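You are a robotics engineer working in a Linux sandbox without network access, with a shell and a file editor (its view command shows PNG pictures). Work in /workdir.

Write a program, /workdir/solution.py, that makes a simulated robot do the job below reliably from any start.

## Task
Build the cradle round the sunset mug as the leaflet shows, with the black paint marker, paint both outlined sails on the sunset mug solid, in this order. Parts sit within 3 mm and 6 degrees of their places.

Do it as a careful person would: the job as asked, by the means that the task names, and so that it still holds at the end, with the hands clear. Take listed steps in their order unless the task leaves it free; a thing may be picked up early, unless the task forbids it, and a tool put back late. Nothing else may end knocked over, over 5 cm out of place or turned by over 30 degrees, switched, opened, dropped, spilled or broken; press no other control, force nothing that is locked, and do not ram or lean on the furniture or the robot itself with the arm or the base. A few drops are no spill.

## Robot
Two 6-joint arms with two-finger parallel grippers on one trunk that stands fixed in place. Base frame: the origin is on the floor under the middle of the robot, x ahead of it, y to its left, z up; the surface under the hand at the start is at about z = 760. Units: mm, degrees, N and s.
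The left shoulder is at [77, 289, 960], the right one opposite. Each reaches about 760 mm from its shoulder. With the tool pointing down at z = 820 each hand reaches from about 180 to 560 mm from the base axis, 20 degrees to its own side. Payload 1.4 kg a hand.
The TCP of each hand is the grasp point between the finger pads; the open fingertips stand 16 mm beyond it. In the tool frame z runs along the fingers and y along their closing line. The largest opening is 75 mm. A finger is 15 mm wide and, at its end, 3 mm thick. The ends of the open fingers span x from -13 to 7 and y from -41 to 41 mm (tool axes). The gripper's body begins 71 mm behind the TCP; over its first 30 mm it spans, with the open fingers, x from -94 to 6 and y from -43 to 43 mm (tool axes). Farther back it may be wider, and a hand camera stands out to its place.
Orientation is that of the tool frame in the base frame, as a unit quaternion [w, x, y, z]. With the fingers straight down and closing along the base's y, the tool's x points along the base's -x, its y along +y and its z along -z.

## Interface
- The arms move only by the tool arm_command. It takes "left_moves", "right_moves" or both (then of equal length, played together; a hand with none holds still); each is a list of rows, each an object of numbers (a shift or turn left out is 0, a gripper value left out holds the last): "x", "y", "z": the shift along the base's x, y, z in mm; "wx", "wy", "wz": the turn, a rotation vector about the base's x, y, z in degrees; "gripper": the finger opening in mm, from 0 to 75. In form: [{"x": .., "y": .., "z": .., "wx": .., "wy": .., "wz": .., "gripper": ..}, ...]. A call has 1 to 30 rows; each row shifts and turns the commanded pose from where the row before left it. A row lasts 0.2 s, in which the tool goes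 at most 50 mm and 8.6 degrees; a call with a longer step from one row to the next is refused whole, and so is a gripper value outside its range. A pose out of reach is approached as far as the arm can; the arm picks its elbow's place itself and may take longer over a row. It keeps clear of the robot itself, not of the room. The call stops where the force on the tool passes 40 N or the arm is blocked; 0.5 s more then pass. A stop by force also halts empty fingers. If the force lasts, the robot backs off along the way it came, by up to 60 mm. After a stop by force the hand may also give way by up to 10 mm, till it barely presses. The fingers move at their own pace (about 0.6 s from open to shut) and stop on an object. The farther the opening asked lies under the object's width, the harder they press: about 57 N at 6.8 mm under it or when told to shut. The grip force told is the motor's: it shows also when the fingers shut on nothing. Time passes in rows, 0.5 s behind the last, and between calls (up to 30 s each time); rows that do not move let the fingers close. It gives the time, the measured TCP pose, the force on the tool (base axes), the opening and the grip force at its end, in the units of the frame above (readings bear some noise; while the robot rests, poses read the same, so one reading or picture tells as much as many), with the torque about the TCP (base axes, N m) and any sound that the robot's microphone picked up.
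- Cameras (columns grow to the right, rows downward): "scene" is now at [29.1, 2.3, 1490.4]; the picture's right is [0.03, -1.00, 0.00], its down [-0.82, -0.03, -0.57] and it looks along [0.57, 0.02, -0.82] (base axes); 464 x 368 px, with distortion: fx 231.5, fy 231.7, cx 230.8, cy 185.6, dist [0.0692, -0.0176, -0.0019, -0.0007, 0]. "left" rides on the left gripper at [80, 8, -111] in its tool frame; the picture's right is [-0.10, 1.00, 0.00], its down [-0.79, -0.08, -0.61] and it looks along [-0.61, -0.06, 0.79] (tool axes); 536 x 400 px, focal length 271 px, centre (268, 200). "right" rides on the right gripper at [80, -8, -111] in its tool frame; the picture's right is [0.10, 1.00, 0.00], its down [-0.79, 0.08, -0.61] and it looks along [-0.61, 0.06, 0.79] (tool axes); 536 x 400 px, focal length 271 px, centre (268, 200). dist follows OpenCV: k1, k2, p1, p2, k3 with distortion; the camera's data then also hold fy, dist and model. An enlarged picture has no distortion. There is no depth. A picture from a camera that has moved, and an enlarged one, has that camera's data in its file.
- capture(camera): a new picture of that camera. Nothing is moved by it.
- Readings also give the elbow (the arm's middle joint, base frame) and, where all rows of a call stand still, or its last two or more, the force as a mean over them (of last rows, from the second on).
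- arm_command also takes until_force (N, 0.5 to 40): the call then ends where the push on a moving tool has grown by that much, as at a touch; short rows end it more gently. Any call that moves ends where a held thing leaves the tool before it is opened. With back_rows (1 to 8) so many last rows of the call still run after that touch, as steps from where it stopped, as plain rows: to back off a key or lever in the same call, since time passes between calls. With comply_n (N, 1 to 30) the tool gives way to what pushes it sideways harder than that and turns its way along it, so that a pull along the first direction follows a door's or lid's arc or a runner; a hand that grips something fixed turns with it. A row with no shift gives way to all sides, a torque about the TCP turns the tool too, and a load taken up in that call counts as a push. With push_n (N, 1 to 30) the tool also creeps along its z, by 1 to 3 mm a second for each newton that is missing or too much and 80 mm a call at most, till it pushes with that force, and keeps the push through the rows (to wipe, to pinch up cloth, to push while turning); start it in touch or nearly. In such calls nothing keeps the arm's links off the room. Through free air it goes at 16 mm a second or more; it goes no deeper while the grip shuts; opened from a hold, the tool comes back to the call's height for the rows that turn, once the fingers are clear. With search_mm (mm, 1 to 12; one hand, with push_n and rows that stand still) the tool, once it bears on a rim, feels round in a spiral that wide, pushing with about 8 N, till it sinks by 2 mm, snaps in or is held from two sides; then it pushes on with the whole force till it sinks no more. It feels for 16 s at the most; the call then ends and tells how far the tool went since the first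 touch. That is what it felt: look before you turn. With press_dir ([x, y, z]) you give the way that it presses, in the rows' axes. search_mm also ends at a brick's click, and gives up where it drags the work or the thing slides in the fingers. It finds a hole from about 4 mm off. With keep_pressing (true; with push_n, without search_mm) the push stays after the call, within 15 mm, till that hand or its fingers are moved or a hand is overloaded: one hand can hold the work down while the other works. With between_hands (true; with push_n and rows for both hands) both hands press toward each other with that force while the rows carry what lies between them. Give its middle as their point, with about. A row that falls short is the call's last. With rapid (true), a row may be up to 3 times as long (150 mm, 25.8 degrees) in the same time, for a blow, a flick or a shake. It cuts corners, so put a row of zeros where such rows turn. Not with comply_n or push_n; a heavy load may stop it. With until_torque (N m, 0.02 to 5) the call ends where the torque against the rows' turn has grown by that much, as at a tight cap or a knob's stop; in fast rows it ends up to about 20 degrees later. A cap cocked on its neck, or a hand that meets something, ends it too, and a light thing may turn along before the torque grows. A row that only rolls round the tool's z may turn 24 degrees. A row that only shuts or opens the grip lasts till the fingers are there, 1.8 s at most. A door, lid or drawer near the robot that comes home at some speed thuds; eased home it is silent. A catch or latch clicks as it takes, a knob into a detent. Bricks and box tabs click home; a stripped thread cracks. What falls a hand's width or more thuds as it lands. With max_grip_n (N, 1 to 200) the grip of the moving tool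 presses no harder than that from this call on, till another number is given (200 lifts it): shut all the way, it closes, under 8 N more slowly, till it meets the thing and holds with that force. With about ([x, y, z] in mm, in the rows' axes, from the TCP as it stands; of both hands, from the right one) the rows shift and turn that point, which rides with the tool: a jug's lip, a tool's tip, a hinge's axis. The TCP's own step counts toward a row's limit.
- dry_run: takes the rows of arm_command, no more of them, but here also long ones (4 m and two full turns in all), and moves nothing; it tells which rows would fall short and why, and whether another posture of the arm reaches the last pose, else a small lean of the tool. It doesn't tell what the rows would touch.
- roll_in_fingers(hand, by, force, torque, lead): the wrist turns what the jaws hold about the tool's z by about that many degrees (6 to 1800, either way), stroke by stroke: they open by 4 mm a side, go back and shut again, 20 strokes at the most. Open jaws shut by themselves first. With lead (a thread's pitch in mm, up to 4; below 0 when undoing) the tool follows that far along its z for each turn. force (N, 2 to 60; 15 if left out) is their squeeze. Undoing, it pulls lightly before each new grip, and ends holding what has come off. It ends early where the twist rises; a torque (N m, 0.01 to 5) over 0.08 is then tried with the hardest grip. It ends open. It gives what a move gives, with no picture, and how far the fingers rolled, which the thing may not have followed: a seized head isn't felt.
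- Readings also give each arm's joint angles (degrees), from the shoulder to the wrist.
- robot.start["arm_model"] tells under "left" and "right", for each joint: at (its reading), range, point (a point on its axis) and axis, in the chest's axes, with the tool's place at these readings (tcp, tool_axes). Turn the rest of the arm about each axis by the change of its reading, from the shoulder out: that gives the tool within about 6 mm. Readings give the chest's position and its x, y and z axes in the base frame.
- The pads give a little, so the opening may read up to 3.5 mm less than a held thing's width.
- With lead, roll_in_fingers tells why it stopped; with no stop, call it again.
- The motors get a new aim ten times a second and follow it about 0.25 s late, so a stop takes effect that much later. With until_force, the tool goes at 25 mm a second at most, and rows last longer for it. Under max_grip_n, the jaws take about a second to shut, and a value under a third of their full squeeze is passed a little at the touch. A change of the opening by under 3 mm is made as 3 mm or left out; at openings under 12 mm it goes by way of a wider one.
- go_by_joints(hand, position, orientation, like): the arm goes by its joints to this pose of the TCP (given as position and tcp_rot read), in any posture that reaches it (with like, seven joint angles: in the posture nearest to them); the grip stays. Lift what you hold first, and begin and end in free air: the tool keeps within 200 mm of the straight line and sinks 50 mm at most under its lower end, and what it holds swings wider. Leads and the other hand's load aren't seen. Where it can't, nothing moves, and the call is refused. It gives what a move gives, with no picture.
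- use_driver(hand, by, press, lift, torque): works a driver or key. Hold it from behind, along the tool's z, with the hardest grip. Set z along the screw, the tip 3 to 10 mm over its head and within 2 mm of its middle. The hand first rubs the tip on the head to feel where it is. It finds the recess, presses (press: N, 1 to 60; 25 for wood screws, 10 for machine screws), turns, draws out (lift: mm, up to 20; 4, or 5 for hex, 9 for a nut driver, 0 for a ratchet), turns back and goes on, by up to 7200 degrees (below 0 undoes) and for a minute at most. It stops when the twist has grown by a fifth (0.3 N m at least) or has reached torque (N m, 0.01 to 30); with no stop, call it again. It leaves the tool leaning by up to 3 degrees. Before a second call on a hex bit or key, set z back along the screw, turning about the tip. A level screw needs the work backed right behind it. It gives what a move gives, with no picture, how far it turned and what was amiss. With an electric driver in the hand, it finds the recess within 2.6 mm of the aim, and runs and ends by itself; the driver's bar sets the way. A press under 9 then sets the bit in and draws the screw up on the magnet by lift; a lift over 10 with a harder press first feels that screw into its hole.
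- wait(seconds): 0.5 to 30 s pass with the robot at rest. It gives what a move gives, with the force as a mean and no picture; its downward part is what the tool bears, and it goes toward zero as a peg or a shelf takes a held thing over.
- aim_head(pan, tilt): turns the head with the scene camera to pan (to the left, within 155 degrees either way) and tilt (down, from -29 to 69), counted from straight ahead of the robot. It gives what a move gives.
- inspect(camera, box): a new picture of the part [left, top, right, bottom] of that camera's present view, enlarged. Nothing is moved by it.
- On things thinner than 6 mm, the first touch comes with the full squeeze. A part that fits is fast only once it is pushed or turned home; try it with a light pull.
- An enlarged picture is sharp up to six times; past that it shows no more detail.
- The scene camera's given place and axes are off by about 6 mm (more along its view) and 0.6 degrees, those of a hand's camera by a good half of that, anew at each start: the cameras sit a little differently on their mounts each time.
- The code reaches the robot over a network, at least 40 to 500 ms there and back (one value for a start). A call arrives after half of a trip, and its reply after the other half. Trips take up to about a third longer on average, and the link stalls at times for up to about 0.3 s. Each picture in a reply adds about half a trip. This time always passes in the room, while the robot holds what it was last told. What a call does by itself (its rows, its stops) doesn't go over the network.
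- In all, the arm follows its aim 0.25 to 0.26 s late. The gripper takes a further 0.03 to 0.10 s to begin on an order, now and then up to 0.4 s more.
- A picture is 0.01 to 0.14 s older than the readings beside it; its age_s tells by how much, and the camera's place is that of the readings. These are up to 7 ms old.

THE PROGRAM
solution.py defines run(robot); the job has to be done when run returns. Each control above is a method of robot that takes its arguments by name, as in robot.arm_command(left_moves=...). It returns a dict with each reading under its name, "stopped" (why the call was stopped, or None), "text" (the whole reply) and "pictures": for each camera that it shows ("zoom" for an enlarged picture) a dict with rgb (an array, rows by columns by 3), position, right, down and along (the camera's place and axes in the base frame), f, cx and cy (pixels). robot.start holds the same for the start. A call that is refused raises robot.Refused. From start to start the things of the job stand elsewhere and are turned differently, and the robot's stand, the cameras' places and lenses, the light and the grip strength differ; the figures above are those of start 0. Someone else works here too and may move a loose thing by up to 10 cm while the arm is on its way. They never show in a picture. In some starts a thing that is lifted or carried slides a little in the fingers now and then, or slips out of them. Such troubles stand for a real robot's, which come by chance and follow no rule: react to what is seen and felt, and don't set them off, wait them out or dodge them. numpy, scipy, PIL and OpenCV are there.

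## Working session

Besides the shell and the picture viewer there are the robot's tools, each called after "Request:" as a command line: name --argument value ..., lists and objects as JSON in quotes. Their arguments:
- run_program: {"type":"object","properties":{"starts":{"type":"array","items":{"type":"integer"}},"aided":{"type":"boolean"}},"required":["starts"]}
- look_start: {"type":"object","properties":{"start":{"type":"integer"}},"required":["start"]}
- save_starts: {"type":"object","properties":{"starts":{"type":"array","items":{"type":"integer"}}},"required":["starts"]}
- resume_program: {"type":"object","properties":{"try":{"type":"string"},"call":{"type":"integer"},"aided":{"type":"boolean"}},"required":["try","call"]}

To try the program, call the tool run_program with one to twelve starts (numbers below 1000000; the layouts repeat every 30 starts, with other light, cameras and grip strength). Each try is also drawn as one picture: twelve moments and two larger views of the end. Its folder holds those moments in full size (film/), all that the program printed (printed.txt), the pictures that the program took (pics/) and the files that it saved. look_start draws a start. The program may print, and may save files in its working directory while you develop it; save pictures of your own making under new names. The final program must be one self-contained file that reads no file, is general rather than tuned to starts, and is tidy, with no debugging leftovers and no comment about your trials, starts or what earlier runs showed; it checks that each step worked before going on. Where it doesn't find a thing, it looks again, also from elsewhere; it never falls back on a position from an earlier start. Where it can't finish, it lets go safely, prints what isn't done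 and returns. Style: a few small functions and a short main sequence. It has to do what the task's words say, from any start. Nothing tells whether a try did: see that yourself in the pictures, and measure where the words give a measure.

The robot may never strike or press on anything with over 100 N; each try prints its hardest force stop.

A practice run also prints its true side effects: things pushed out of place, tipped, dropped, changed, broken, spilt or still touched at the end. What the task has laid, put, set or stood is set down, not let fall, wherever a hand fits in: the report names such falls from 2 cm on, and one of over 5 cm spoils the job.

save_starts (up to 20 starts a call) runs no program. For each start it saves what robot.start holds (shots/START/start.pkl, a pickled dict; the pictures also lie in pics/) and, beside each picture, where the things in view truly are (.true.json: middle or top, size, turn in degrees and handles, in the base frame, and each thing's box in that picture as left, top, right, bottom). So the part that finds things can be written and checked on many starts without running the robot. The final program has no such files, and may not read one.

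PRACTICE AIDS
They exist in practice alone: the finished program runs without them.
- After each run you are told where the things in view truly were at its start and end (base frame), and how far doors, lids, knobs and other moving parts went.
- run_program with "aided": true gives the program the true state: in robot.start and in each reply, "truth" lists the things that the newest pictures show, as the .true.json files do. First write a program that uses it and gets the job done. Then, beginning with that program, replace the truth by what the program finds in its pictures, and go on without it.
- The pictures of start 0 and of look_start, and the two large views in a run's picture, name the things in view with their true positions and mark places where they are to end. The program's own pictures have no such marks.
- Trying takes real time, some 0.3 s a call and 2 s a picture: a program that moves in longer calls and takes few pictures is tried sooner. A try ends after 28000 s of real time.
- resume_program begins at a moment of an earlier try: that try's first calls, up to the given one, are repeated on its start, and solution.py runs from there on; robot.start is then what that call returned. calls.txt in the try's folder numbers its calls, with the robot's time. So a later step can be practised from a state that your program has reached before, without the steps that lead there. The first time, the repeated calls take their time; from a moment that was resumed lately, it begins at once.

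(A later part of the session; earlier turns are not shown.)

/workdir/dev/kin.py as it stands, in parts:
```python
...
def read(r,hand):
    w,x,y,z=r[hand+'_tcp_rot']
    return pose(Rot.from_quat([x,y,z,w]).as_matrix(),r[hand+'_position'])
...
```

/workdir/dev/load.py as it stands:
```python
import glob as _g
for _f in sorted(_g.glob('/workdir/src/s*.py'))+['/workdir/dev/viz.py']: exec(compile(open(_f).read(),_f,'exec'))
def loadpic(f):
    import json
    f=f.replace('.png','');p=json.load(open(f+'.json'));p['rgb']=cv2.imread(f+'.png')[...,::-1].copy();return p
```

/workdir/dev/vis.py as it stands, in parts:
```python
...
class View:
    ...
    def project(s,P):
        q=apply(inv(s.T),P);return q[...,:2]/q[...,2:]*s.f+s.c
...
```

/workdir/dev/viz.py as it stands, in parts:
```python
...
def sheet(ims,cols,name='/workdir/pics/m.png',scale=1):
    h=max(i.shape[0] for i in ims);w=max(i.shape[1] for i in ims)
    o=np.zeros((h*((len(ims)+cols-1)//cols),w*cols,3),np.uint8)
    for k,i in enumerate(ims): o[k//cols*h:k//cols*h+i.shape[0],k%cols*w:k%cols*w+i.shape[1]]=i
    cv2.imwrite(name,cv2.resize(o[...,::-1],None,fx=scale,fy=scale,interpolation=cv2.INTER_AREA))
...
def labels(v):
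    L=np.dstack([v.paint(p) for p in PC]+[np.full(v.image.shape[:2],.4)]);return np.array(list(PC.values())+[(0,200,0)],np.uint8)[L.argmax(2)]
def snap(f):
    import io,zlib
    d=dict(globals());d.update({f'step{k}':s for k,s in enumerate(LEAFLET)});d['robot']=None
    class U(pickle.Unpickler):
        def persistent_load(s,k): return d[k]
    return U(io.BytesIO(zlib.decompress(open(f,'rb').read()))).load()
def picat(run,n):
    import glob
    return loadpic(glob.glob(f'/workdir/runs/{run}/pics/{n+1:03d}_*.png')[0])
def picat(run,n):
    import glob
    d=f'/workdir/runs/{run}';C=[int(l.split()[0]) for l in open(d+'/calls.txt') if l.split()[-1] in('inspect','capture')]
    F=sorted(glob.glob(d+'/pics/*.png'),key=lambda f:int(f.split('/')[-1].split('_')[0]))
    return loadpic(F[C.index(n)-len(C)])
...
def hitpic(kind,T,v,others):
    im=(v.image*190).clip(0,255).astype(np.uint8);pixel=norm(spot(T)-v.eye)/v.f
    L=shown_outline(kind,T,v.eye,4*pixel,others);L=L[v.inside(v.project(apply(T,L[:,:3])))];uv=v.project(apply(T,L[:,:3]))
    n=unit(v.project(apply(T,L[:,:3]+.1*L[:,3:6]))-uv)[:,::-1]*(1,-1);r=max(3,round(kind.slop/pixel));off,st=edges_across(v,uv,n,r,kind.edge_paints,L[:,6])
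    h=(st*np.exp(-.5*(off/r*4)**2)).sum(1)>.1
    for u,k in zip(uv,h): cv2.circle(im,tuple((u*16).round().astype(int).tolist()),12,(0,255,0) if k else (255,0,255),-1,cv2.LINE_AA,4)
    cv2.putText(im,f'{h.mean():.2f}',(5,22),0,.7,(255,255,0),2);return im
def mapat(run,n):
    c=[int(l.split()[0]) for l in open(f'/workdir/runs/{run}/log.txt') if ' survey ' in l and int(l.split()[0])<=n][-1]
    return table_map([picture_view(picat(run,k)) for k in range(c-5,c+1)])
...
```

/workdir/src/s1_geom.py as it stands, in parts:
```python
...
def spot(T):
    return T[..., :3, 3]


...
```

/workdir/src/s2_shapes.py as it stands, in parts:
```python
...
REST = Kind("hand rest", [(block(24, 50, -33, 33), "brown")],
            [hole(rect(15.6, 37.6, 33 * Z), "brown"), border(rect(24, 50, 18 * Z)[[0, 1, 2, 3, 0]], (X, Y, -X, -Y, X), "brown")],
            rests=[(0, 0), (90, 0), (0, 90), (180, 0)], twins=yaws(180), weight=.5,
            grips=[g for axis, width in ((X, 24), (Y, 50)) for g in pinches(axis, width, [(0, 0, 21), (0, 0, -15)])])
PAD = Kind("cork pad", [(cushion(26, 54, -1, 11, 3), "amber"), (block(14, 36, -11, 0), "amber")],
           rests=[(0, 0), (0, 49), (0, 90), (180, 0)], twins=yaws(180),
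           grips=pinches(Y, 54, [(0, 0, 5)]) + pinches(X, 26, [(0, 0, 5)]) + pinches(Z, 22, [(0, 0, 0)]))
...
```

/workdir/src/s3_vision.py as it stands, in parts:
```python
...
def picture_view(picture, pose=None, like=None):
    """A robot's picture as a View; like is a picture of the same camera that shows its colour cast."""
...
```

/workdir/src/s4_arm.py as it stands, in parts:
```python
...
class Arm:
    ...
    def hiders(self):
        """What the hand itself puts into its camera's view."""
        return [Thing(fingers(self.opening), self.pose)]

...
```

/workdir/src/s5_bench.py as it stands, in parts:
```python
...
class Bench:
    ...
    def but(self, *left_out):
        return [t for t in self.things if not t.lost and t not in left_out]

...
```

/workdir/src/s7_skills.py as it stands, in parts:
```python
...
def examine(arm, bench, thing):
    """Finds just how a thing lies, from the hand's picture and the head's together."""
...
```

Request:
run_program --starts '[34,53,56,59]'

```text
start 34: the program ran to its end; ended at 2003 s after 973 calls; force stops 1, the hardest at 40 N; side effects: none; picture: runs/043_start34/film.png
truly, at the start (base frame, mm): vee block middle [469.0, 188.0, 792.0], turned -90.0 degrees; vee block middle [521.0, 188.0, 792.0], turned -90.0 degrees; stop peg middle [495.0, 110.0, 802.0], turned -90.0 degrees; stop peg middle [495.0, 66.0, 802.0], turned -90.0 degrees; stop peg middle [495.0, 22.0, 802.0], turned -90.0 degrees; hand rest middle [428.0, 378.0, 793.0], turned -167.0 degrees; cork pad middle [569.0, 99.0, 773.0], turned 4.0 degrees; sunset mug middle [640.0, -65.0, 792.0], turned -83.0 degrees; black paint marker middle [497.0, -99.0, 766.0], turned 164.0 degrees; hair dryer middle [603.0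, 505.0, 789.0], turned -152.0 degrees; small ware board middle [495.0, 170.0, 770.0], turned -90.0 degrees
truly, at the end (base frame, mm): vee block middle [389.0, -247.0, 795.0], turned 177.0 degrees; vee block middle [386.0, -307.0, 795.0], turned -3.0 degrees; stop peg middle [384.0, -336.0, 805.0], turned -152.0 degrees; stop peg middle [390.0, -222.0, 805.0], turned 18.0 degrees; stop peg middle [328.0, -306.0, 805.0], turned -114.0 degrees; hand rest middle [457.0, -295.0, 806.0], turned 177.0 degrees; cork pad middle [446.0, -293.0, 851.0], turned -20.0 degrees; sunset mug middle [366.0, -276.0, 844.0], turned -3.0 degrees; black paint marker middle [330.0, -510.0, 766.0], turned -30.0 degrees; small ware board middle [495.0, 170.0, 770.0], turned -90.0 degrees; wheel head middle [665.0, 250.0, 816.0], turned to -0.0 degrees (shut 0.0, open 360.0); banding wheel middle [665.0, 250.0, 780.0], turned -90.0 degrees; hair dryer middle [603.0, 505.0, 789.0], turned -152.0 degrees; brush water jar middle [805.0, 115.0, 808.0], turned -90.0 degrees; cradle base middle [394.0, -279.0, 771.0], turned -3.0 degrees; test tile middle [530.0, -590.0, 763.0], turned -82.0 degrees
truly, parts that move: wheel head turns from 0 (shut) to 360 (open) degrees: -0 at the start, -0 to -0 on the way, -0 at the end; nib of the black marker slides from 0 (shut) to 3 (open) mm: -0 at the start, -0 to -0 on the way, -0 at the end; hair dryer switch slides from 0 (shut) to 16 (open) mm: -0 at the start, -0 to -0 on the way, -0 at the end
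Trying again: the vee block does not sit right
Trying again: the left arm stopped in row 13 (left hand): the force on the tool passed its limit at 40 N (the readings are from after the stop); the commanded pose is now the measured one
Trying again: the cork pad does not sit right
Trying again: the cork pad is not where it was
Trying again: the cork pad is not where it was
Trying again: the cork pad is not where it was
Trying again: the fingers missed the cork pad
Trying again: the ware board is not seen where it should be
Trying again: the ware board is not seen where it should be
Trying again: the ware board is not seen where it should be
ABORT setbacks ('the ware board is not seen where it should be',)
clock 2002.5 calls 973

start 53: the program ran to its end; ended at 2156 s after 1442 calls; force stops 0; side effects: none; picture: runs/043_start53/film.png
truly, at the start (base frame, mm): vee block middle [418.0, 145.0, 792.0], turned -95.0 degrees; vee block middle [470.0, 141.0, 792.0], turned -95.0 degrees; stop peg middle [437.0, 65.0, 802.0], turned -95.0 degrees; stop peg middle [434.0, 21.0, 802.0], turned -95.0 degrees; stop peg middle [430.0, -22.0, 802.0], turned -95.0 degrees; hand rest middle [533.0, 18.0, 772.0], turned 0.0 degrees; cork pad middle [395.0, 305.0, 772.0], turned -45.0 degrees; sunset mug middle [590.0, -115.0, 792.0], turned -83.0 degrees; black paint marker middle [413.0, -161.0, 766.0], turned 155.0 degrees; small ware board middle [443.0, 125.0, 770.0], turned -95.0 degrees; wheel head middle [615.0, 200.0, 816.0], turned to -0.0 degrees (shut 0.0, open 360.0); banding wheel middle [615.0, 200.0, 780.0], turned -90.0 degrees; cradle base middle [575.0, -305.0, 771.0], turned -90.0 degrees
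truly, at the end (base frame, mm): vee block middle [400.0, -264.0, 795.0], turned 178.0 degrees; vee block middle [398.0, -323.0, 795.0], turned -2.0 degrees; stop peg middle [396.0, -351.0, 805.0], turned -112.0 degrees; stop peg middle [400.0, -238.0, 805.0], turned 59.0 degrees; stop peg middle [341.0, -323.0, 805.0], turned -130.0 degrees; hand rest middle [468.0, -308.0, 806.0], turned 178.0 degrees; cork pad middle [467.0, -308.0, 842.0], turned -2.0 degrees; sunset mug middle [378.0, -293.0, 844.0], turned -2.0 degrees; black paint marker middle [338.0, -508.0, 766.0], turned -30.0 degrees; test tile middle [480.0, -640.0, 763.0], turned -82.0 degrees; cap of the black marker middle [498.0, -469.0, 766.0], turned -54.0 degrees; cradle base middle [406.0, -295.0, 771.0], turned -2.0 degrees; hair dryer middle [553.0, 455.0, 789.0], turned -152.0 degrees; sponge middle [460.0, -800.0, 776.0]
truly, parts that move: wheel head turns from 0 (shut) to 360 (open) degrees: -0 at the start, -0 to -0 on the way, -0 at the end; hair dryer switch slides from 0 (shut) to 16 (open) mm: -0 at the start, -0 to -0 on the way, -0 at the end; nib of the black marker slides from 0 (shut) to 3 (open) mm: -0 at the start, -0 to -0 on the way, -0 at the end
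Trying again: the right arm stopped in row 11 (right hand): the held thing left the tool; the commanded pose is now the measured one
The cradle is built and both sails are painted solid.
clock 2155.2 calls 1442

start 56: the program ran to its end; ended at 826 s after 377 calls; force stops 0; side effects: none; picture: runs/043_start56/film.png
truly, at the start (base frame, mm): vee block middle [409.0, 89.0, 792.0], turned -93.0 degrees; vee block middle [461.0, 86.0, 792.0], turned -93.0 degrees; stop peg middle [430.0, 9.0, 802.0], turned -93.0 degrees; stop peg middle [428.0, -34.0, 802.0], turned -93.0 degrees; stop peg middle [425.0, -78.0, 802.0], turned -93.0 degrees; hand rest middle [439.0, 164.0, 803.0], turned -93.0 degrees; cork pad middle [487.0, 250.0, 778.0], turned -153.0 degrees; sunset mug middle [590.0, -165.0, 792.0], turned -83.0 degrees; black paint marker middle [451.0, -253.0, 766.0], turned 149.0 degrees; hair dryer middle [553.0, 405.0, 789.0], turned -152.0 degrees; small ware board middle [434.0, 69.0, 770.0], turned -93.0 degrees; hair dryer switch middle [598.0, 396.0, 805.0], slid to -0.0 (shut 0.0, open 16.0); cradle base middle [575.0, -355.0, 771.0], turned -90.0 degrees
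truly, at the end (base frame, mm): vee block middle [411.0, -280.0, 795.0], turned 178.0 degrees; vee block middle [410.0, -340.0, 795.0], turned 178.0 degrees; stop peg middle [353.0, -341.0, 805.0], turned -90.0 degrees; hand rest middle [439.0, 164.0, 803.0], turned -93.0 degrees; cork pad middle [487.0, 250.0, 778.0], turned -152.0 degrees; sunset mug middle [389.0, -310.0, 844.0], turned -2.0 degrees; black paint marker middle [341.0, -520.0, 766.0], turned -30.0 degrees; cradle base middle [418.0, -312.0, 771.0], turned -2.0 degrees; small ware board middle [434.0, 70.0, 770.0], turned -93.0 degrees; cap of the black marker middle [507.0, -568.0, 766.0], turned -59.0 degrees; test tile middle [480.0, -690.0, 763.0], turned -82.0 degrees; sponge middle [460.0, -850.0, 776.0]
truly, parts that move: hair dryer switch slides from 0 (shut) to 16 (open) mm: -0 at the start, -0 to -0 on the way, -0 at the end; wheel head turns from 0 (shut) to 360 (open) degrees: -0 at the start, -0 to -0 on the way, -0 at the end; nib of the black marker slides from 0 (shut) to 3 (open) mm: -0 at the start, -0 to -0 on the way, -0 at the end
Trying again: the vee block is not where it was
Trying again: the vee block is not where it was
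Trying again: the vee block is not where it was
Trying again: the vee block is not where it was
Trying again: the vee block is not where it was
Trying again: the vee block is not where it was
Trying again: the vee block is not where it was
Trying again: the vee block is not where it was
Trying again: the vee block is not where it was
Trying again: the vee block is not where it was
ABORT setbacks ('the vee block is not where it was',)
clock 825.4 calls 377

start 59: the program ran to its end; ended at 2375 s after 1755 calls; force stops 0; side effects: none; picture: runs/043_start59/film.png
truly, at the start (base frame, mm): vee block middle [411.0, 209.0, 792.0], turned -92.0 degrees; vee block middle [463.0, 208.0, 792.0], turned -92.0 degrees; stop peg middle [435.0, 130.0, 802.0], turned -92.0 degrees; stop peg middle [434.0, 86.0, 802.0], turned -92.0 degrees; stop peg middle [433.0, 42.0, 802.0], turned -92.0 degrees; hand rest middle [440.0, 285.0, 803.0], turned -92.0 degrees; cork pad middle [514.0, 104.0, 773.0], turned 174.0 degrees; sunset mug middle [590.0, -65.0, 792.0], turned -83.0 degrees; black paint marker middle [456.0, -162.0, 766.0], turned 137.0 degrees; hair dryer middle [553.0, 505.0, 789.0], turned -152.0 degrees; hair dryer switch middle [598.0, 496.0, 805.0], slid to -0.0 (shut 0.0, open 16.0); small ware board middle [437.0, 190.0, 770.0], turned -92.0 degrees; cradle base middle [575.0, -255.0, 771.0], turned -90.0 degrees; wheel head middle [615.0, 250.0, 816.0], turned to -0.0 degrees (shut 0.0, open 360.0)
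truly, at the end (base frame, mm): vee block middle [383.0, -256.0, 795.0], turned 177.0 degrees; vee block middle [380.0, -316.0, 795.0], turned -3.0 degrees; stop peg middle [378.0, -344.0, 805.0], turned 162.0 degrees; stop peg middle [383.0, -230.0, 805.0], turned 70.0 degrees; stop peg middle [322.0, -315.0, 805.0], turned -10.0 degrees; hand rest middle [451.0, -302.0, 806.0], turned 178.0 degrees; cork pad middle [450.0, -302.0, 842.0], turned -2.0 degrees; sunset mug middle [361.0, -286.0, 844.0], turned -3.0 degrees; black paint marker middle [301.0, -514.0, 766.0], turned 150.0 degrees; cap of the black marker middle [445.0, -481.0, 766.0], turned -71.0 degrees; test tile middle [480.0, -590.0, 763.0], turned -82.0 degrees; cradle base middle [388.0, -287.0, 771.0], turned -3.0 degrees; sponge middle [460.0, -750.0, 776.0]; hair dryer middle [553.0, 505.0, 789.0], turned -152.0 degrees
truly, parts that move: hair dryer switch slides from 0 (shut) to 16 (open) mm: -0 at the start, -0 to -0 on the way, -0 at the end; wheel head turns from 0 (shut) to 360 (open) degrees: -0 at the start, -0 to -0 on the way, -0 at the end; nib of the black marker slides from 0 (shut) to 3 (open) mm: -0 at the start, -0 to 0.5 on the way, -0 at the end
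Trying again: the hand rest is not seen where it should be
The cradle is built and both sails are painted solid.
clock 2373.1 calls 1755
```

```bash
cd /workdir/dev; ./c 043_start56 200 320 'PICK|SETB|exam|SEATED|sits|survey' | head -14; echo; ./c 043_start34 0 990 'PICK|SETB|SEATED|sits|SOUND' 120; ./v 1 1 43/56:290map
```

```text
216 sits [-0.5 0.4 0.6 -1.1 1.6 -0.2]
216 SEATED peg
224 survey lost: [] base [401.5 -304.6 88.4]
226 examined mug [-0.1 0.2 0.6 0.4 -1.2 0.2] off [-9.6 1 2.8] zero [0.4 0.5 0.2 0.4 0.7 -2.8]
226 PICK mug right 5.92 w 9 gc 0.8 True [582 -177.7 801.6] tilt 23.10 at [76 9 -4]
251 sits [-0.1 0.3 1.3 -0.2 0.4 -0.3]
251 SEATED mug
260 survey lost: [] base [401.6 -305 88.2]
263 !! vee block is not where it was
272 survey lost: [] base [401.6 -305 88.3]
274 !! vee block is not where it was
282 survey lost: [] base [401.7 -304.9 88.2]
285 !! vee block is not where it was
294 survey lost: [] base [401.6 -305 88.2]

22 PICK marker right 4.96 w 12 gc 0.7 False [502 -101.3 766.4] tilt 10.09 at [-11 0 6]
137 PICK block left 3.64 w 16 gc 0.0 False [471.1 186.8 792.4] tilt 1.52 at [21 0 9]
165 PICK block right 0.49 w 66 gc 0.0 True [304.2 0.2 782.3] tilt 0.91 at [0 0 14]
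189 sits [-0.6 -0.4 0 0.8 0.6 -0.1]
189 SEATED block
199 PICK block left 3.61 w 16 gc 0.0 False [524.1 186.9 792.4] tilt 1.61 at [21 0 9]
227 PICK block right 0.45 w 66 gc 0.0 True [303.9 -1.1 782.5] tilt 1.29 at [0 0 14]
252 sits [-2.8 -0.3 0.6 -1.8 -11.8 0.3]
252 !! vee block does not sit right
264 sits [-0.6 1.2 -2.1 -0.5 -0.4 -0.2]
275 PICK peg right 1.05 w 14 gc 0.0 True [499.6 18.8 802.1] tilt 21.00 at [-2 -1 29]
297 sits [-0.9 -0.1 0.9 -0.8 0.9 -0.2]
297 SEATED peg
307 PICK mug left 17.30 w 9 gc 8.4 False [650 -88.6 801.2] tilt 37.40 at [78 8 -6]
335 PICK mug right 2.98 w 9 gc 0.1 True [304.5 -0.2 801.3] tilt 14.93 at [76 10 -3]
365 sits [0 -1.8 1.1 0.3 0.1 0.3]
365 SEATED mug
378 sits [-0.1 -2.2 1.2 0.3 0.4 0.2]
417 sits [-0.5 0.4 1.2 0.4 0.1 0 ]
422 PICK peg left 11.69 w 14 gc 0.0 False [498.6 63.5 802 ] tilt 9.43 at [-1 1 29]
448 sits [-0.3 0.3 1.3 0.3 0.2 0 ]
450 PICK peg right 8.30 w 14 gc 0.9 True [304.7 -1.2 792.1] tilt 11.05 at [3 -2 28]
473 sits [-0.5 0.1 -0.1 1 1.9 -0.3]
473 SEATED peg
485 sits [-0.3 0.4 1.3 0 0.3 -0.1]
490 PICK peg left 10.37 w 14 gc 0.0 False [498.2 108.3 802.1] tilt 8.47 at [-1 1 29]
516 sits [-0.2 0.3 1.3 0.1 0.4 -0.1]
518 PICK peg right 7.18 w 14 gc 0.9 True [304.9 -1.8 792.1] tilt 11.17 at [-1 -3 28]
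545 sits [-0.7 -1.3 0.5 -0.9 0.8 -0 ]
545 SEATED peg
555 PICK rest left 6.32 w 24 gc 0.0 False [428.8 379.2 793 ] tilt 1.80 at [0 0 -10]
583 PICK rest left 11.74 w 50 gc 0.0 False [347.7 0.5 774.1] tilt 3.26 at [-5 0 -15]
610 PICK rest right 8.54 w 50 gc 0.0 False [308.7 2.1 772.3] tilt 39.66 at [-4 0 24]
639 PICK rest right 13.97 w 50 gc 0.0 False [310.4 2.6 793.2] tilt 50.35 at [-4 0 -18]
671 PICK rest right 8.52 w 50 gc 0.0 False [308.1 -1.5 772.4] tilt 39.38 at [-4 0 24]
701 PICK rest right 3.21 w 50 gc 0.0 True [308.4 3.2 793.1] tilt 0.87 at [0 0 26]
729 sits [0.7 2.3 -2.3 1 -0.8 0.3]
729 SEATED rest
741 PICK pad left 11.18 w 54 gc 0.0 False [579.8 97.3 771.7] tilt 23.76 at [-5 0 5]
756 !! left arm  13 (left hand): the force on the tool passed its limit at 40 N (the readings are from after the stop); 
774 PICK pad right 10.27 w 54 gc 0.0 False [297.1 0.6 773.2] tilt 17.40 at [-4 0 8]
806 PICK pad right 5.49 w 26 gc 1.1 True [309.2 0.9 772 ] tilt 3.01 at [0 0 18]
868 sits [-3 -1.5 4.3 -1.1 3.7 -0 ]
868 !! cork pad does not sit right
879 !! cork pad is not where it was
889 !! cork pad is not where it was
899 !! cork pad is not where it was
909 PICK pad left 10.93 w 26 gc 1.1 False [497.2 323.1 781 ] tilt 1.00 at [0 0 18]
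918 !! fingers missed the cork pad
928 PICK pad left 11.06 w 54 gc 1.1 False [497.2 319.4 781 ] tilt 1.02 at [0 0 18]
931 !! ware board is not seen where it should be
942 PICK pad left 11.04 w 54 gc 1.1 False [497.2 319.4 781 ] tilt 1.00 at [0 0 18]
945 !! ware board is not seen where it should be
956 PICK pad left 11.03 w 54 gc 1.1 False [497.2 319.4 781 ] tilt 0.81 at [0 0 18]
959 !! ware board is not seen where it should be
970 PICK pad left 11.05 w 54 gc 1.1 False [497.2 319.4 781 ] tilt 0.88 at [0 0 18]
973 !! ware board is not seen where it should be
```

```bash
cd /workdir/dev; ./c 043_start56 60 225 'PICK|SETB|SEATED|sits|survey'; cat > t52.py <<'E'
exec(open('load.py').read())
import sys,glob
run=sys.argv[1]
for f in sorted(glob.glob(f'../runs/{run}/snap*[0-9].pkl')):
    n=int(f[-8:-4])
    if int(sys.argv[2])<=n<=int(sys.argv[3]):
        arms,b,c,_=snap(f);print(n,[(t.kind.name[:6],spot(t.pose).round().astype(int).tolist(),'L'*t.lost+'S'*bool(t.seat)) for t in b.things if any(w in t.kind.name for w in sys.argv[4:])])
E
python3 t52.py 043_start56 150 280 vee mug
```

```text
68 survey lost: [] base [520.1 -378.8 -1.3]
91 survey lost: [] base [466.5 -366.2 -6.4]
114 survey lost: [] base [401.6 -304.5 88.4]
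117 PICK block right 1.15 w 16 gc 0.3 True [399.8 94.5 792.4] tilt 10.53 at [-23 0 13]
147 sits [-0 0.1 -1.5 0.7 0.5 -0.5]
147 SEATED block
155 survey lost: [] base [401.6 -304.5 88.4]
158 PICK block right 2.21 w 16 gc 0.3 True [451.6 91.7 792.5] tilt 20.80 at [-24 0 12]
183 sits [-0.4 0.2 -0.6 -1 0.9 0.4]
183 SEATED block
191 survey lost: [] base [401.6 -304.6 88.4]
193 PICK peg right 0.34 w 14 gc 0.0 True [416.5 -72.3 802.2] tilt 2.49 at [0 0 29]
216 sits [-0.5 0.4 0.6 -1.1 1.6 -0.2]
216 SEATED peg
224 survey lost: [] base [401.5 -304.6 88.4]
184 [('sunset', [582, -178, 801], ''), ('vee bl', [395, -273, 793], 'S'), ('vee bl', [393, -333, 794], 'S')]
217 [('sunset', [582, -178, 801], ''), ('vee bl', [395, -273, 793], 'S'), ('vee bl', [393, -333, 794], 'S')]
253 [('sunset', [394, -304, 845], 'S'), ('vee bl', [395, -273, 793], 'S'), ('vee bl', [393, -333, 794], 'S')]
265 [('sunset', [394, -304, 845], 'S'), ('vee bl', [350, -255, 815], 'L'), ('vee bl', [393, -334, 794], 'S')]
275 [('sunset', [395, -304, 845], 'S'), ('vee bl', [349, -257, 815], 'L'), ('vee bl', [393, -333, 794], 'S')]
```

View /workdir/pics/m.png

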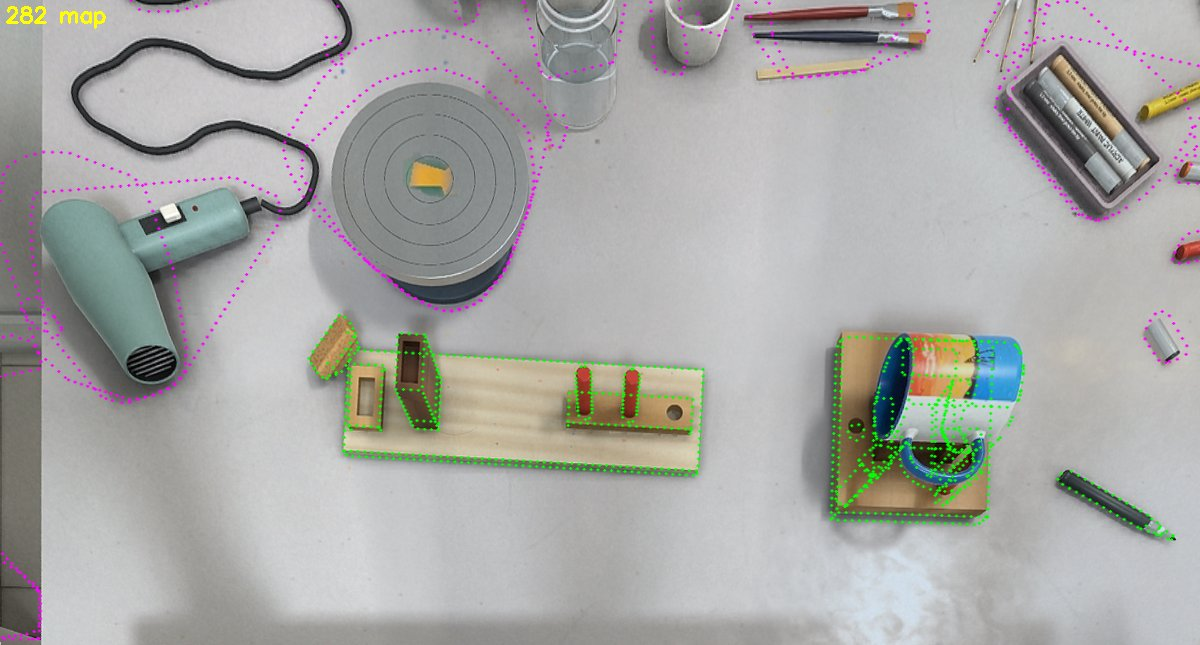

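```bash
cd /workdir/dev; ./c 043_start34 738 880 'PICK|SETB|exam|miss|grasp|refit pad|refit rest|insert|sits' 100 | cut -d' ' -f1-10; ./v 4 .6 40/34:555exrest,583exrest,639exrest,252block,741expad,750pad,820pad,820rest,828pad,858pad,868pad,868rest
```

```text
741 examined pad [4.8 0.8 -1.3 2.8 -23.6 -0 ]
741 PICK pad left 11.18 w 54 gc 0.0 False
744 refit pad 0.67 383 [-2.1 -1.3 5.6 1.6 1.1
745 miss [0.8 -0.3 2 ] over 1.26 F [2.5,
748 grasped 53.40 [0.9 -1.1 -0.3 -0.1 -0.2 -0.1]
750 refit pad 0.85 320 [-0.8 0.4 -0.5 -2.2 24.1
754 refit pad 0.83 323 [-0.1 -0.4 0 0.4 -0
756 !! left arm  13 (left hand): the force
757 refit pad 0.80 323 [0 0.2 -0 -0.2 -0
759 refit pad 0.87 325 [-0.1 0.3 0.2 1.4 0.6
774 examined pad [0.1 -2.5 -13.1 -40.7 76.1 -16.2] off
774 PICK pad right 10.27 w 54 gc 0.0 False
778 refit pad 0.85 309 [-0.7 4.6 2.4 3.9 3.9
779 miss [0.2 -2.6 0.2] over 0.00 F [1.3, -0.9,
780 miss [-0.2 -0.7 0 ] over 0.00 F [0.7,
783 grasped 53.10 [-2.9 -2.1 -0.8 -0.8 0 0.3]
785 refit pad 1.00 169 [-0.2 0.2 -1.2 -1.8 -0.9
787 refit pad 0.99 168 [-0.1 0.2 -0.2 0.4 -0.1
806 examined pad [-0.3 0.2 1 0.9 2.9 1.1] off
806 PICK pad right 5.49 w 26 gc 1.1 True
809 refit pad 0.79 199 [-0.7 2.5 -4.3 3.3 -1.5
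810 miss [-1.3 -1.6 -1.7] over 0.00 F [0.6, -0.7,
811 miss [-1.2 -0.8 -0.6] over 0.00 F [1.4, 0.1,
812 grasped 27.50 [-1.6 -1.4 -1.2 -0.1 1.2 -0.1]
814 refit pad 0.65 135 [2.4 -0 -0 -0.6 -1.8
819 refit rest 0.79 228 [-0.3 1 -0.1 0.4 -0
820 refit pad 0.69 168 [-0.4 -3.1 -1.8 -6.2 1.1
823 refit rest 0.91 132 [-0.4 0.9 -0.3 0.4 -0.2
824 refit pad 0.62 157 [-0.1 -0.7 0.5 -1 1.6
824 insert 0 off [-2.6 -3.4 7.2 -1.9 1.9 0.1]
827 refit rest 0.73 153 [-0 -1.2 -0.1 1.4 1.1
828 refit pad 0.63 163 [-0 0.7 -0.4 1.4 0.3
828 insert 1 off [0.6 0 7.1 -1.1 -1.6 -1.1]
831 refit rest 0.86 152 [0.5 -0.6 -0 1.5 0.1
832 refit pad 0.63 179 [-0 0.4 -0.3 1.5 0
832 insert 2 off [-0.9 0.1 6.8 -0.2 0.9 0.3]
835 refit rest 0.85 152 [0.4 -0.5 -0 2.3 0.2
836 refit pad 0.65 170 [0.4 0.2 3.6 2.2 -0.5
836 insert 3 off [0.9 0 9.5 0 -0.9 -0.5]
839 refit rest 0.85 155 [0.7 0 -0 1.5 0.3
840 refit pad 0.64 169 [0.4 -2 2.8 -2.5 -1
840 insert 4 off [0.9 -1.9 11.3 -3.2 -1.4 0.7]
843 refit rest 0.86 158 [0.7 -0.5 -0 2.3 0.3
844 refit pad 0.66 168 [0.1 0.2 0.5 1.2 -0.8
844 insert 5 off [1.9 0.3 12.3 -1.5 -1.4 -0.1]
847 refit rest 0.86 157 [0.5 0.1 -0 1.7 -0
848 refit pad 0.58 173 [0.7 -4.6 5.2 -4.6 -0.3
848 insert 6 off [0.8 -5.1 17.5 -5.8 -0.7 0.8]
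851 refit rest 0.89 183 [0.5 1.3 -0.3 0.4 0.1
852 refit pad 0.64 169 [-0.3 3.7 -3.6 2.5 -1.3
852 insert 7 off [2.1 5.3 12.8 2.8 -2.6 -0.5]
855 refit rest 0.87 159 [1 0.9 -0.1 0.3 0.2
856 refit pad 0.61 137 [-0.8 4.3 -5.8 5.8 -0.7
856 insert 8 off [-2.8 4.3 7.7 4.5 -1.9 -0.1]
859 refit rest 0.79 163 [0.8 0.9 -0.1 -0.6 -0.3
860 refit pad 0.63 132 [0 0.1 -0.1 -0.1 -0.3
860 insert 9 off [-2.1 0.8 4.8 -0.4 -0 -0.3]
867 refit rest 0.80 123 [0.3 0.9 -0 -0.5 -0.7
868 refit pad 0.63 190 [-3 -1.5 4.3 -1.1 3.7
868 sits [-3 -1.5 4.3 -1.1 3.7 -0 ]
868 !! cork pad does not sit right
879 !! cork pad is not where it wasTraceback (most recent call last):
  File "/workdir/dev/./v", line 9, in <module>
    fs.append([f for f in L if int(f.split('/')[-1][1:5])<=k and tag in f.split('/')[-1]][-1])
              ~~~~~~~~~~~~~~~~~~~~~~~~~~~~~~~~~~~~~~~~~~~~~~~~~~~~~~~~~~~~~~~~~~~~~~~~~~~^^^^
IndexError: list index out of range
```

View /workdir/pics/m.png

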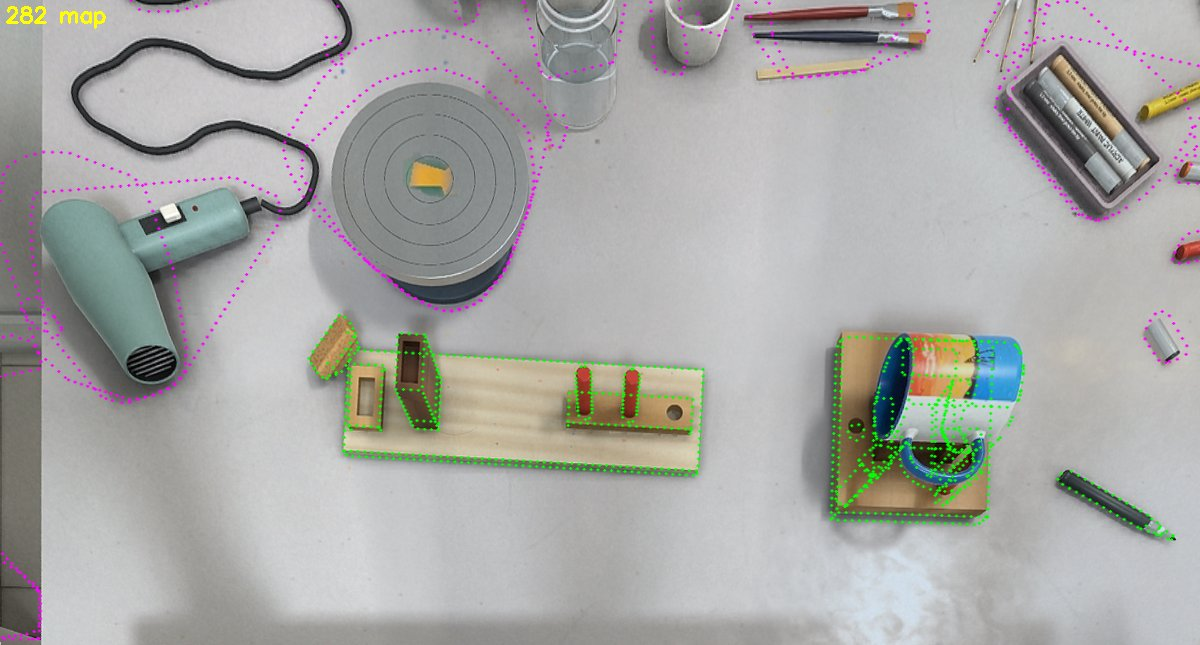

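```bash
cd /workdir/dev; ./v 4 .62 43/34:555exrest,583exrest,639exrest,252block,741expad,754pad,774expad,785pad,806expad,809pad,814pad,828pad
```

```text
(no output)
```

View /workdir/pics/m.png

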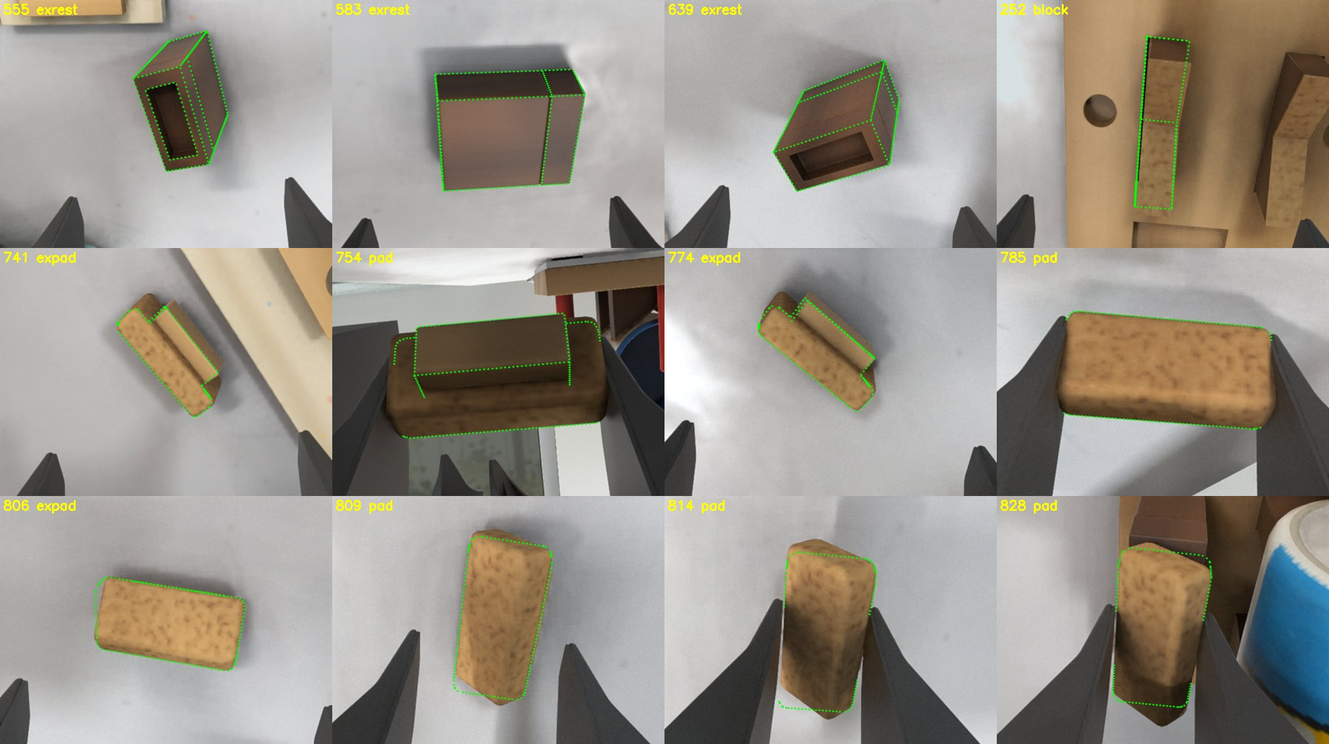

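```bash
cd /workdir/dev; mkdir -p cases; cat > keep.py <<'E'
# copies the examine cases of pad and rest out of the run folders
exec(open('load.py').read())
import glob,os,sys
for f in sorted(glob.glob('/workdir/runs/0[3-9]*/snap*e.pkl')):
    run=f.split('/')[-2];n=int(f[-9:-5]);out=f'cases/{run}_{n}.pkl'
    if os.path.exists(out) or not os.path.isdir(f'/workdir/runs/{run}/pics') or int(run[:3])<35: continue
    arms,b,c,(arm,t)=snap(f)
    if t.kind not in (PAD,REST): continue
    try: v=mapat(run,n);p=picat(run,n)
    except Exception as e: print(run,n,e);continue
    pickle.dump((f,cv2.imencode('.png',(v.image*150).clip(0,255).astype(np.uint8))[1],v.pose,v.f,v.centre,p),open(out,'wb'))
E
python3 keep.py; ls cases | wc -l; cat >> viz.py <<'E'
def excase(name):
    f,png,pose,ff,c,p=pickle.load(open(f'/workdir/dev/cases/{name}','rb'))
    arms,b,_,(arm,t)=snap(f);b.view=View(cv2.imdecode(png,1)/150,pose,ff,c)
    return arm,b,t,picture_view(p,arm.pose@arm.camera,arm.lens)
E
cat > t53.py <<'E'
exec(open('load.py').read())
import sys
ims=[];view_from_above=lambda *a,**k:None;fit0=best_fit;F=[]
def best_fit(kind,T,v,*a,**k):
    r=fit0(kind,T,v,*a,**k);F.append((r[0],r[1],T));return r
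for name in sys.argv[1:]:
    arm,b,t,near=excase(name+'.pkl');arm.look=lambda *a:near;F.clear();o=b.but(t)+arm.hiders()
    examine(arm,b,t)
    print(name,[(round(f[0],2),f[2][2,:3].round(1).tolist()) for f in F],t.pose[2,:3])
    uv=near.project(spot(F[0][1])).astype(int);x0,y0=np.clip(uv-130,0,(276,140))
    ims+=[im[y0:y0+260,x0:x0+260] for im in [hitpic(t.kind,f[1],near,o) for f in sorted(F,key=lambda f:-f[0])[:4]]+[labels(near)]]
sheet(ims,5)
E
python3 t53.py 043_start34_{639,741,774,806}
```

```text
77
043_start34_639 [(np.float64(0.74), [-0.0, 0.0, 1.0]), (np.float64(0.75), [0.0, 0.0, -1.0]), (np.float64(0.35), [0.0, 1.0, 0.2]), (np.float64(0.4), [0.0, 1.0, -0.2]), (np.float64(0.29), [0.0, 0.6, 0.8]), (np.float64(0.23), [0.0, 0.6, -0.8]), (np.float64(0.25), [0.0, 0.6, 0.8]), (np.float64(0.27), [0.0, 0.6, -0.8])] [ 0.01 -0.01 -1.  ]
043_start34_741 [(np.float64(0.85), [-1.0, 0.0, 0.2]), (np.float64(0.82), [-0.8, 0.0, 0.7]), (np.float64(0.51), [-0.3, 0.0, -0.9]), (np.float64(0.5), [0.0, 0.3, 0.9]), (np.float64(0.52), [0.0, 0.3, -0.9]), (np.float64(0.53), [0.0, 0.3, -0.9]), (np.float64(0.67), [0.0, 0.3, 0.9]), (np.float64(0.64), [-0.9, 0.0, -0.5])] [-0.92  0.02  0.4 ]
043_start34_774 [(np.float64(0.85), [-1.0, 0.0, 0.2]), (np.float64(0.44), [0.0, 0.9, -0.5]), (np.float64(0.56), [-0.0, 1.0, 0.2]), (np.float64(0.5), [0.0, 0.6, -0.8]), (np.float64(0.31), [0.0, 0.9, 0.5]), (np.float64(0.53), [-1.0, 0.0, 0.0]), (np.float64(0.34), [0.0, 1.0, -0.2]), (np.float64(0.78), [-0.8, 0.0, 0.7])] [-0.97  0.03  0.22]
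043_start34_806 [(np.float64(0.64), [-0.3, 0.0, -0.9]), (np.float64(0.83), [-0.9, 0.0, 0.5]), (np.float64(0.86), [0.0, 0.0, 1.0]), (np.float64(0.68), [-0.9, 0.0, -0.5]), (np.float64(0.45), [-0.3, 0.0, -0.9]), (np.float64(0.5), [0.0, 0.3, -0.9]), (np.float64(0.73), [-1.0, 0.0, -0.2]), (np.float64(0.53), [0.0, 0.3, -0.9])] [0.02 0.05 1.  ]
```

View /workdir/pics/m.png

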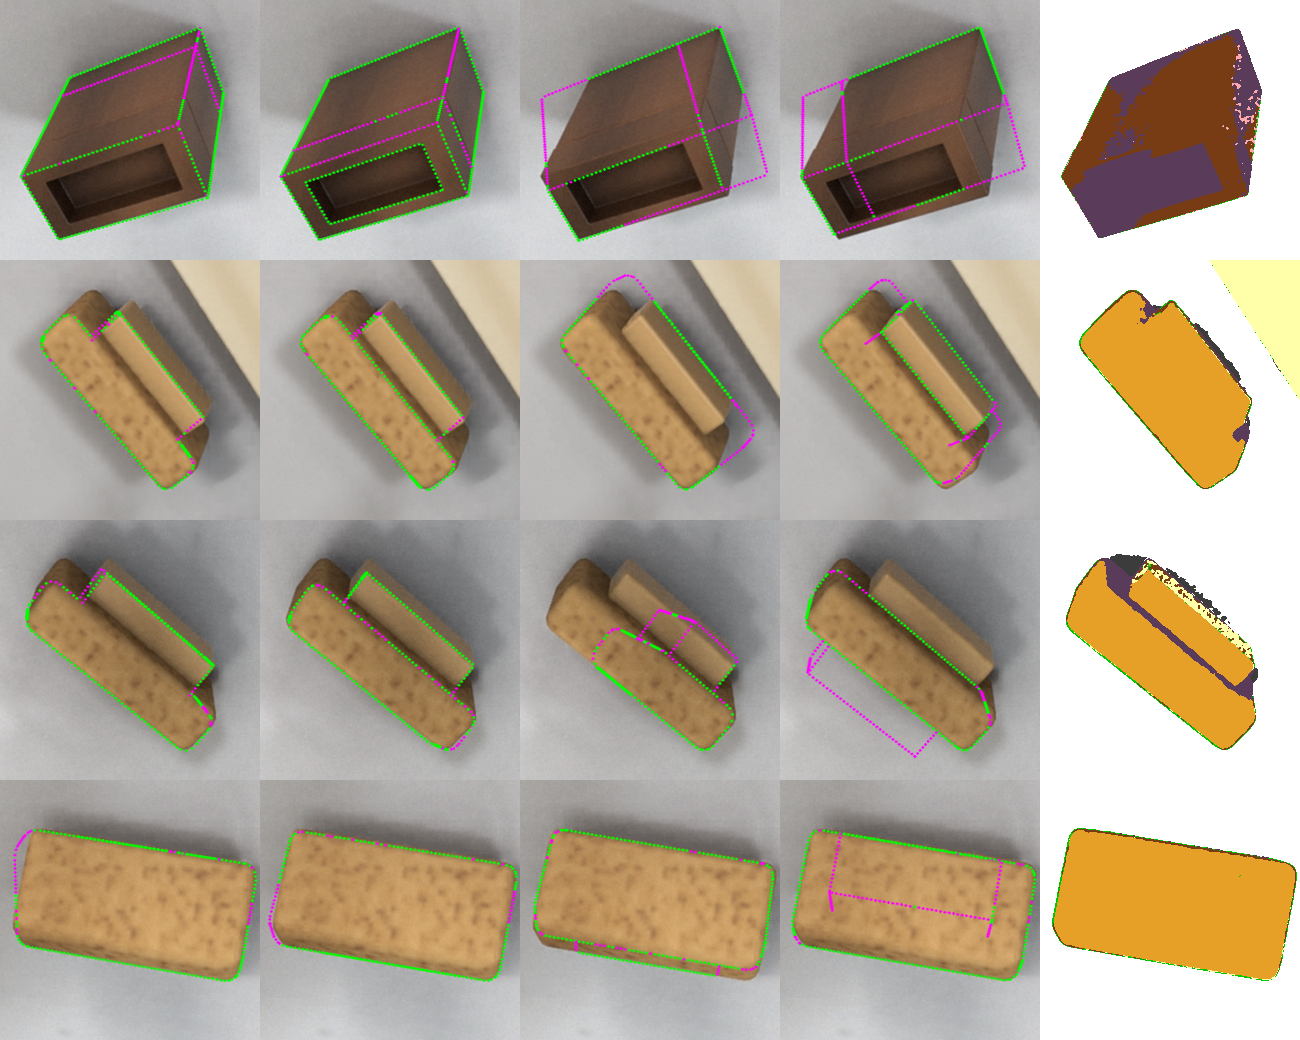

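```bash
cd /workdir/dev; rm cases/035_start9_* cases/035_start1_5[2-9]* cases/035_start1_6[0-5]*; cat > keep.py <<'E'
# copies the examine cases of pad and rest out of the run folders, with the hover picture that followed
exec(open('load.py').read())
import glob,os,sys
for f in sorted(glob.glob('/workdir/runs/0[3-9]*/snap*e.pkl')):
    run=f.split('/')[-2];n=int(f[-9:-5]);out=f'cases/{run}_{n}.pkl'
    if not os.path.exists(out) or os.path.exists(out+'2'): continue
    arms,b,c,(arm,t)=snap(f)
    m=[int(l.split()[0]) for l in open(f'/workdir/runs/{run}/log.txt') if 'refit '+t.kind.name.split()[-1] in l and n<int(l.split()[0])<n+6]
    if not m: print('drop',out);os.rename(out,out+'x');continue
    p1,p2=picat(run,n),picat(run,m[0])
    arm.reading=picture_view(p2).pose@inv(picture_view(p1).pose)@arm.reading
    w=[float(l.split(' w ')[1].split()[0]) for l in open(f'/workdir/runs/{run}/log.txt') if l.startswith(f'{n} ') and 'PICK' in l][0]
    pickle.dump((p2,arm.reading,min(w+16,75)),open(out+'2','wb'))
E
python3 keep.py; ls cases/*.pkl | wc -l
```

```text
drop cases/043_start34_879.pkl
drop cases/043_start34_889.pkl
drop cases/043_start34_899.pkl
54
```

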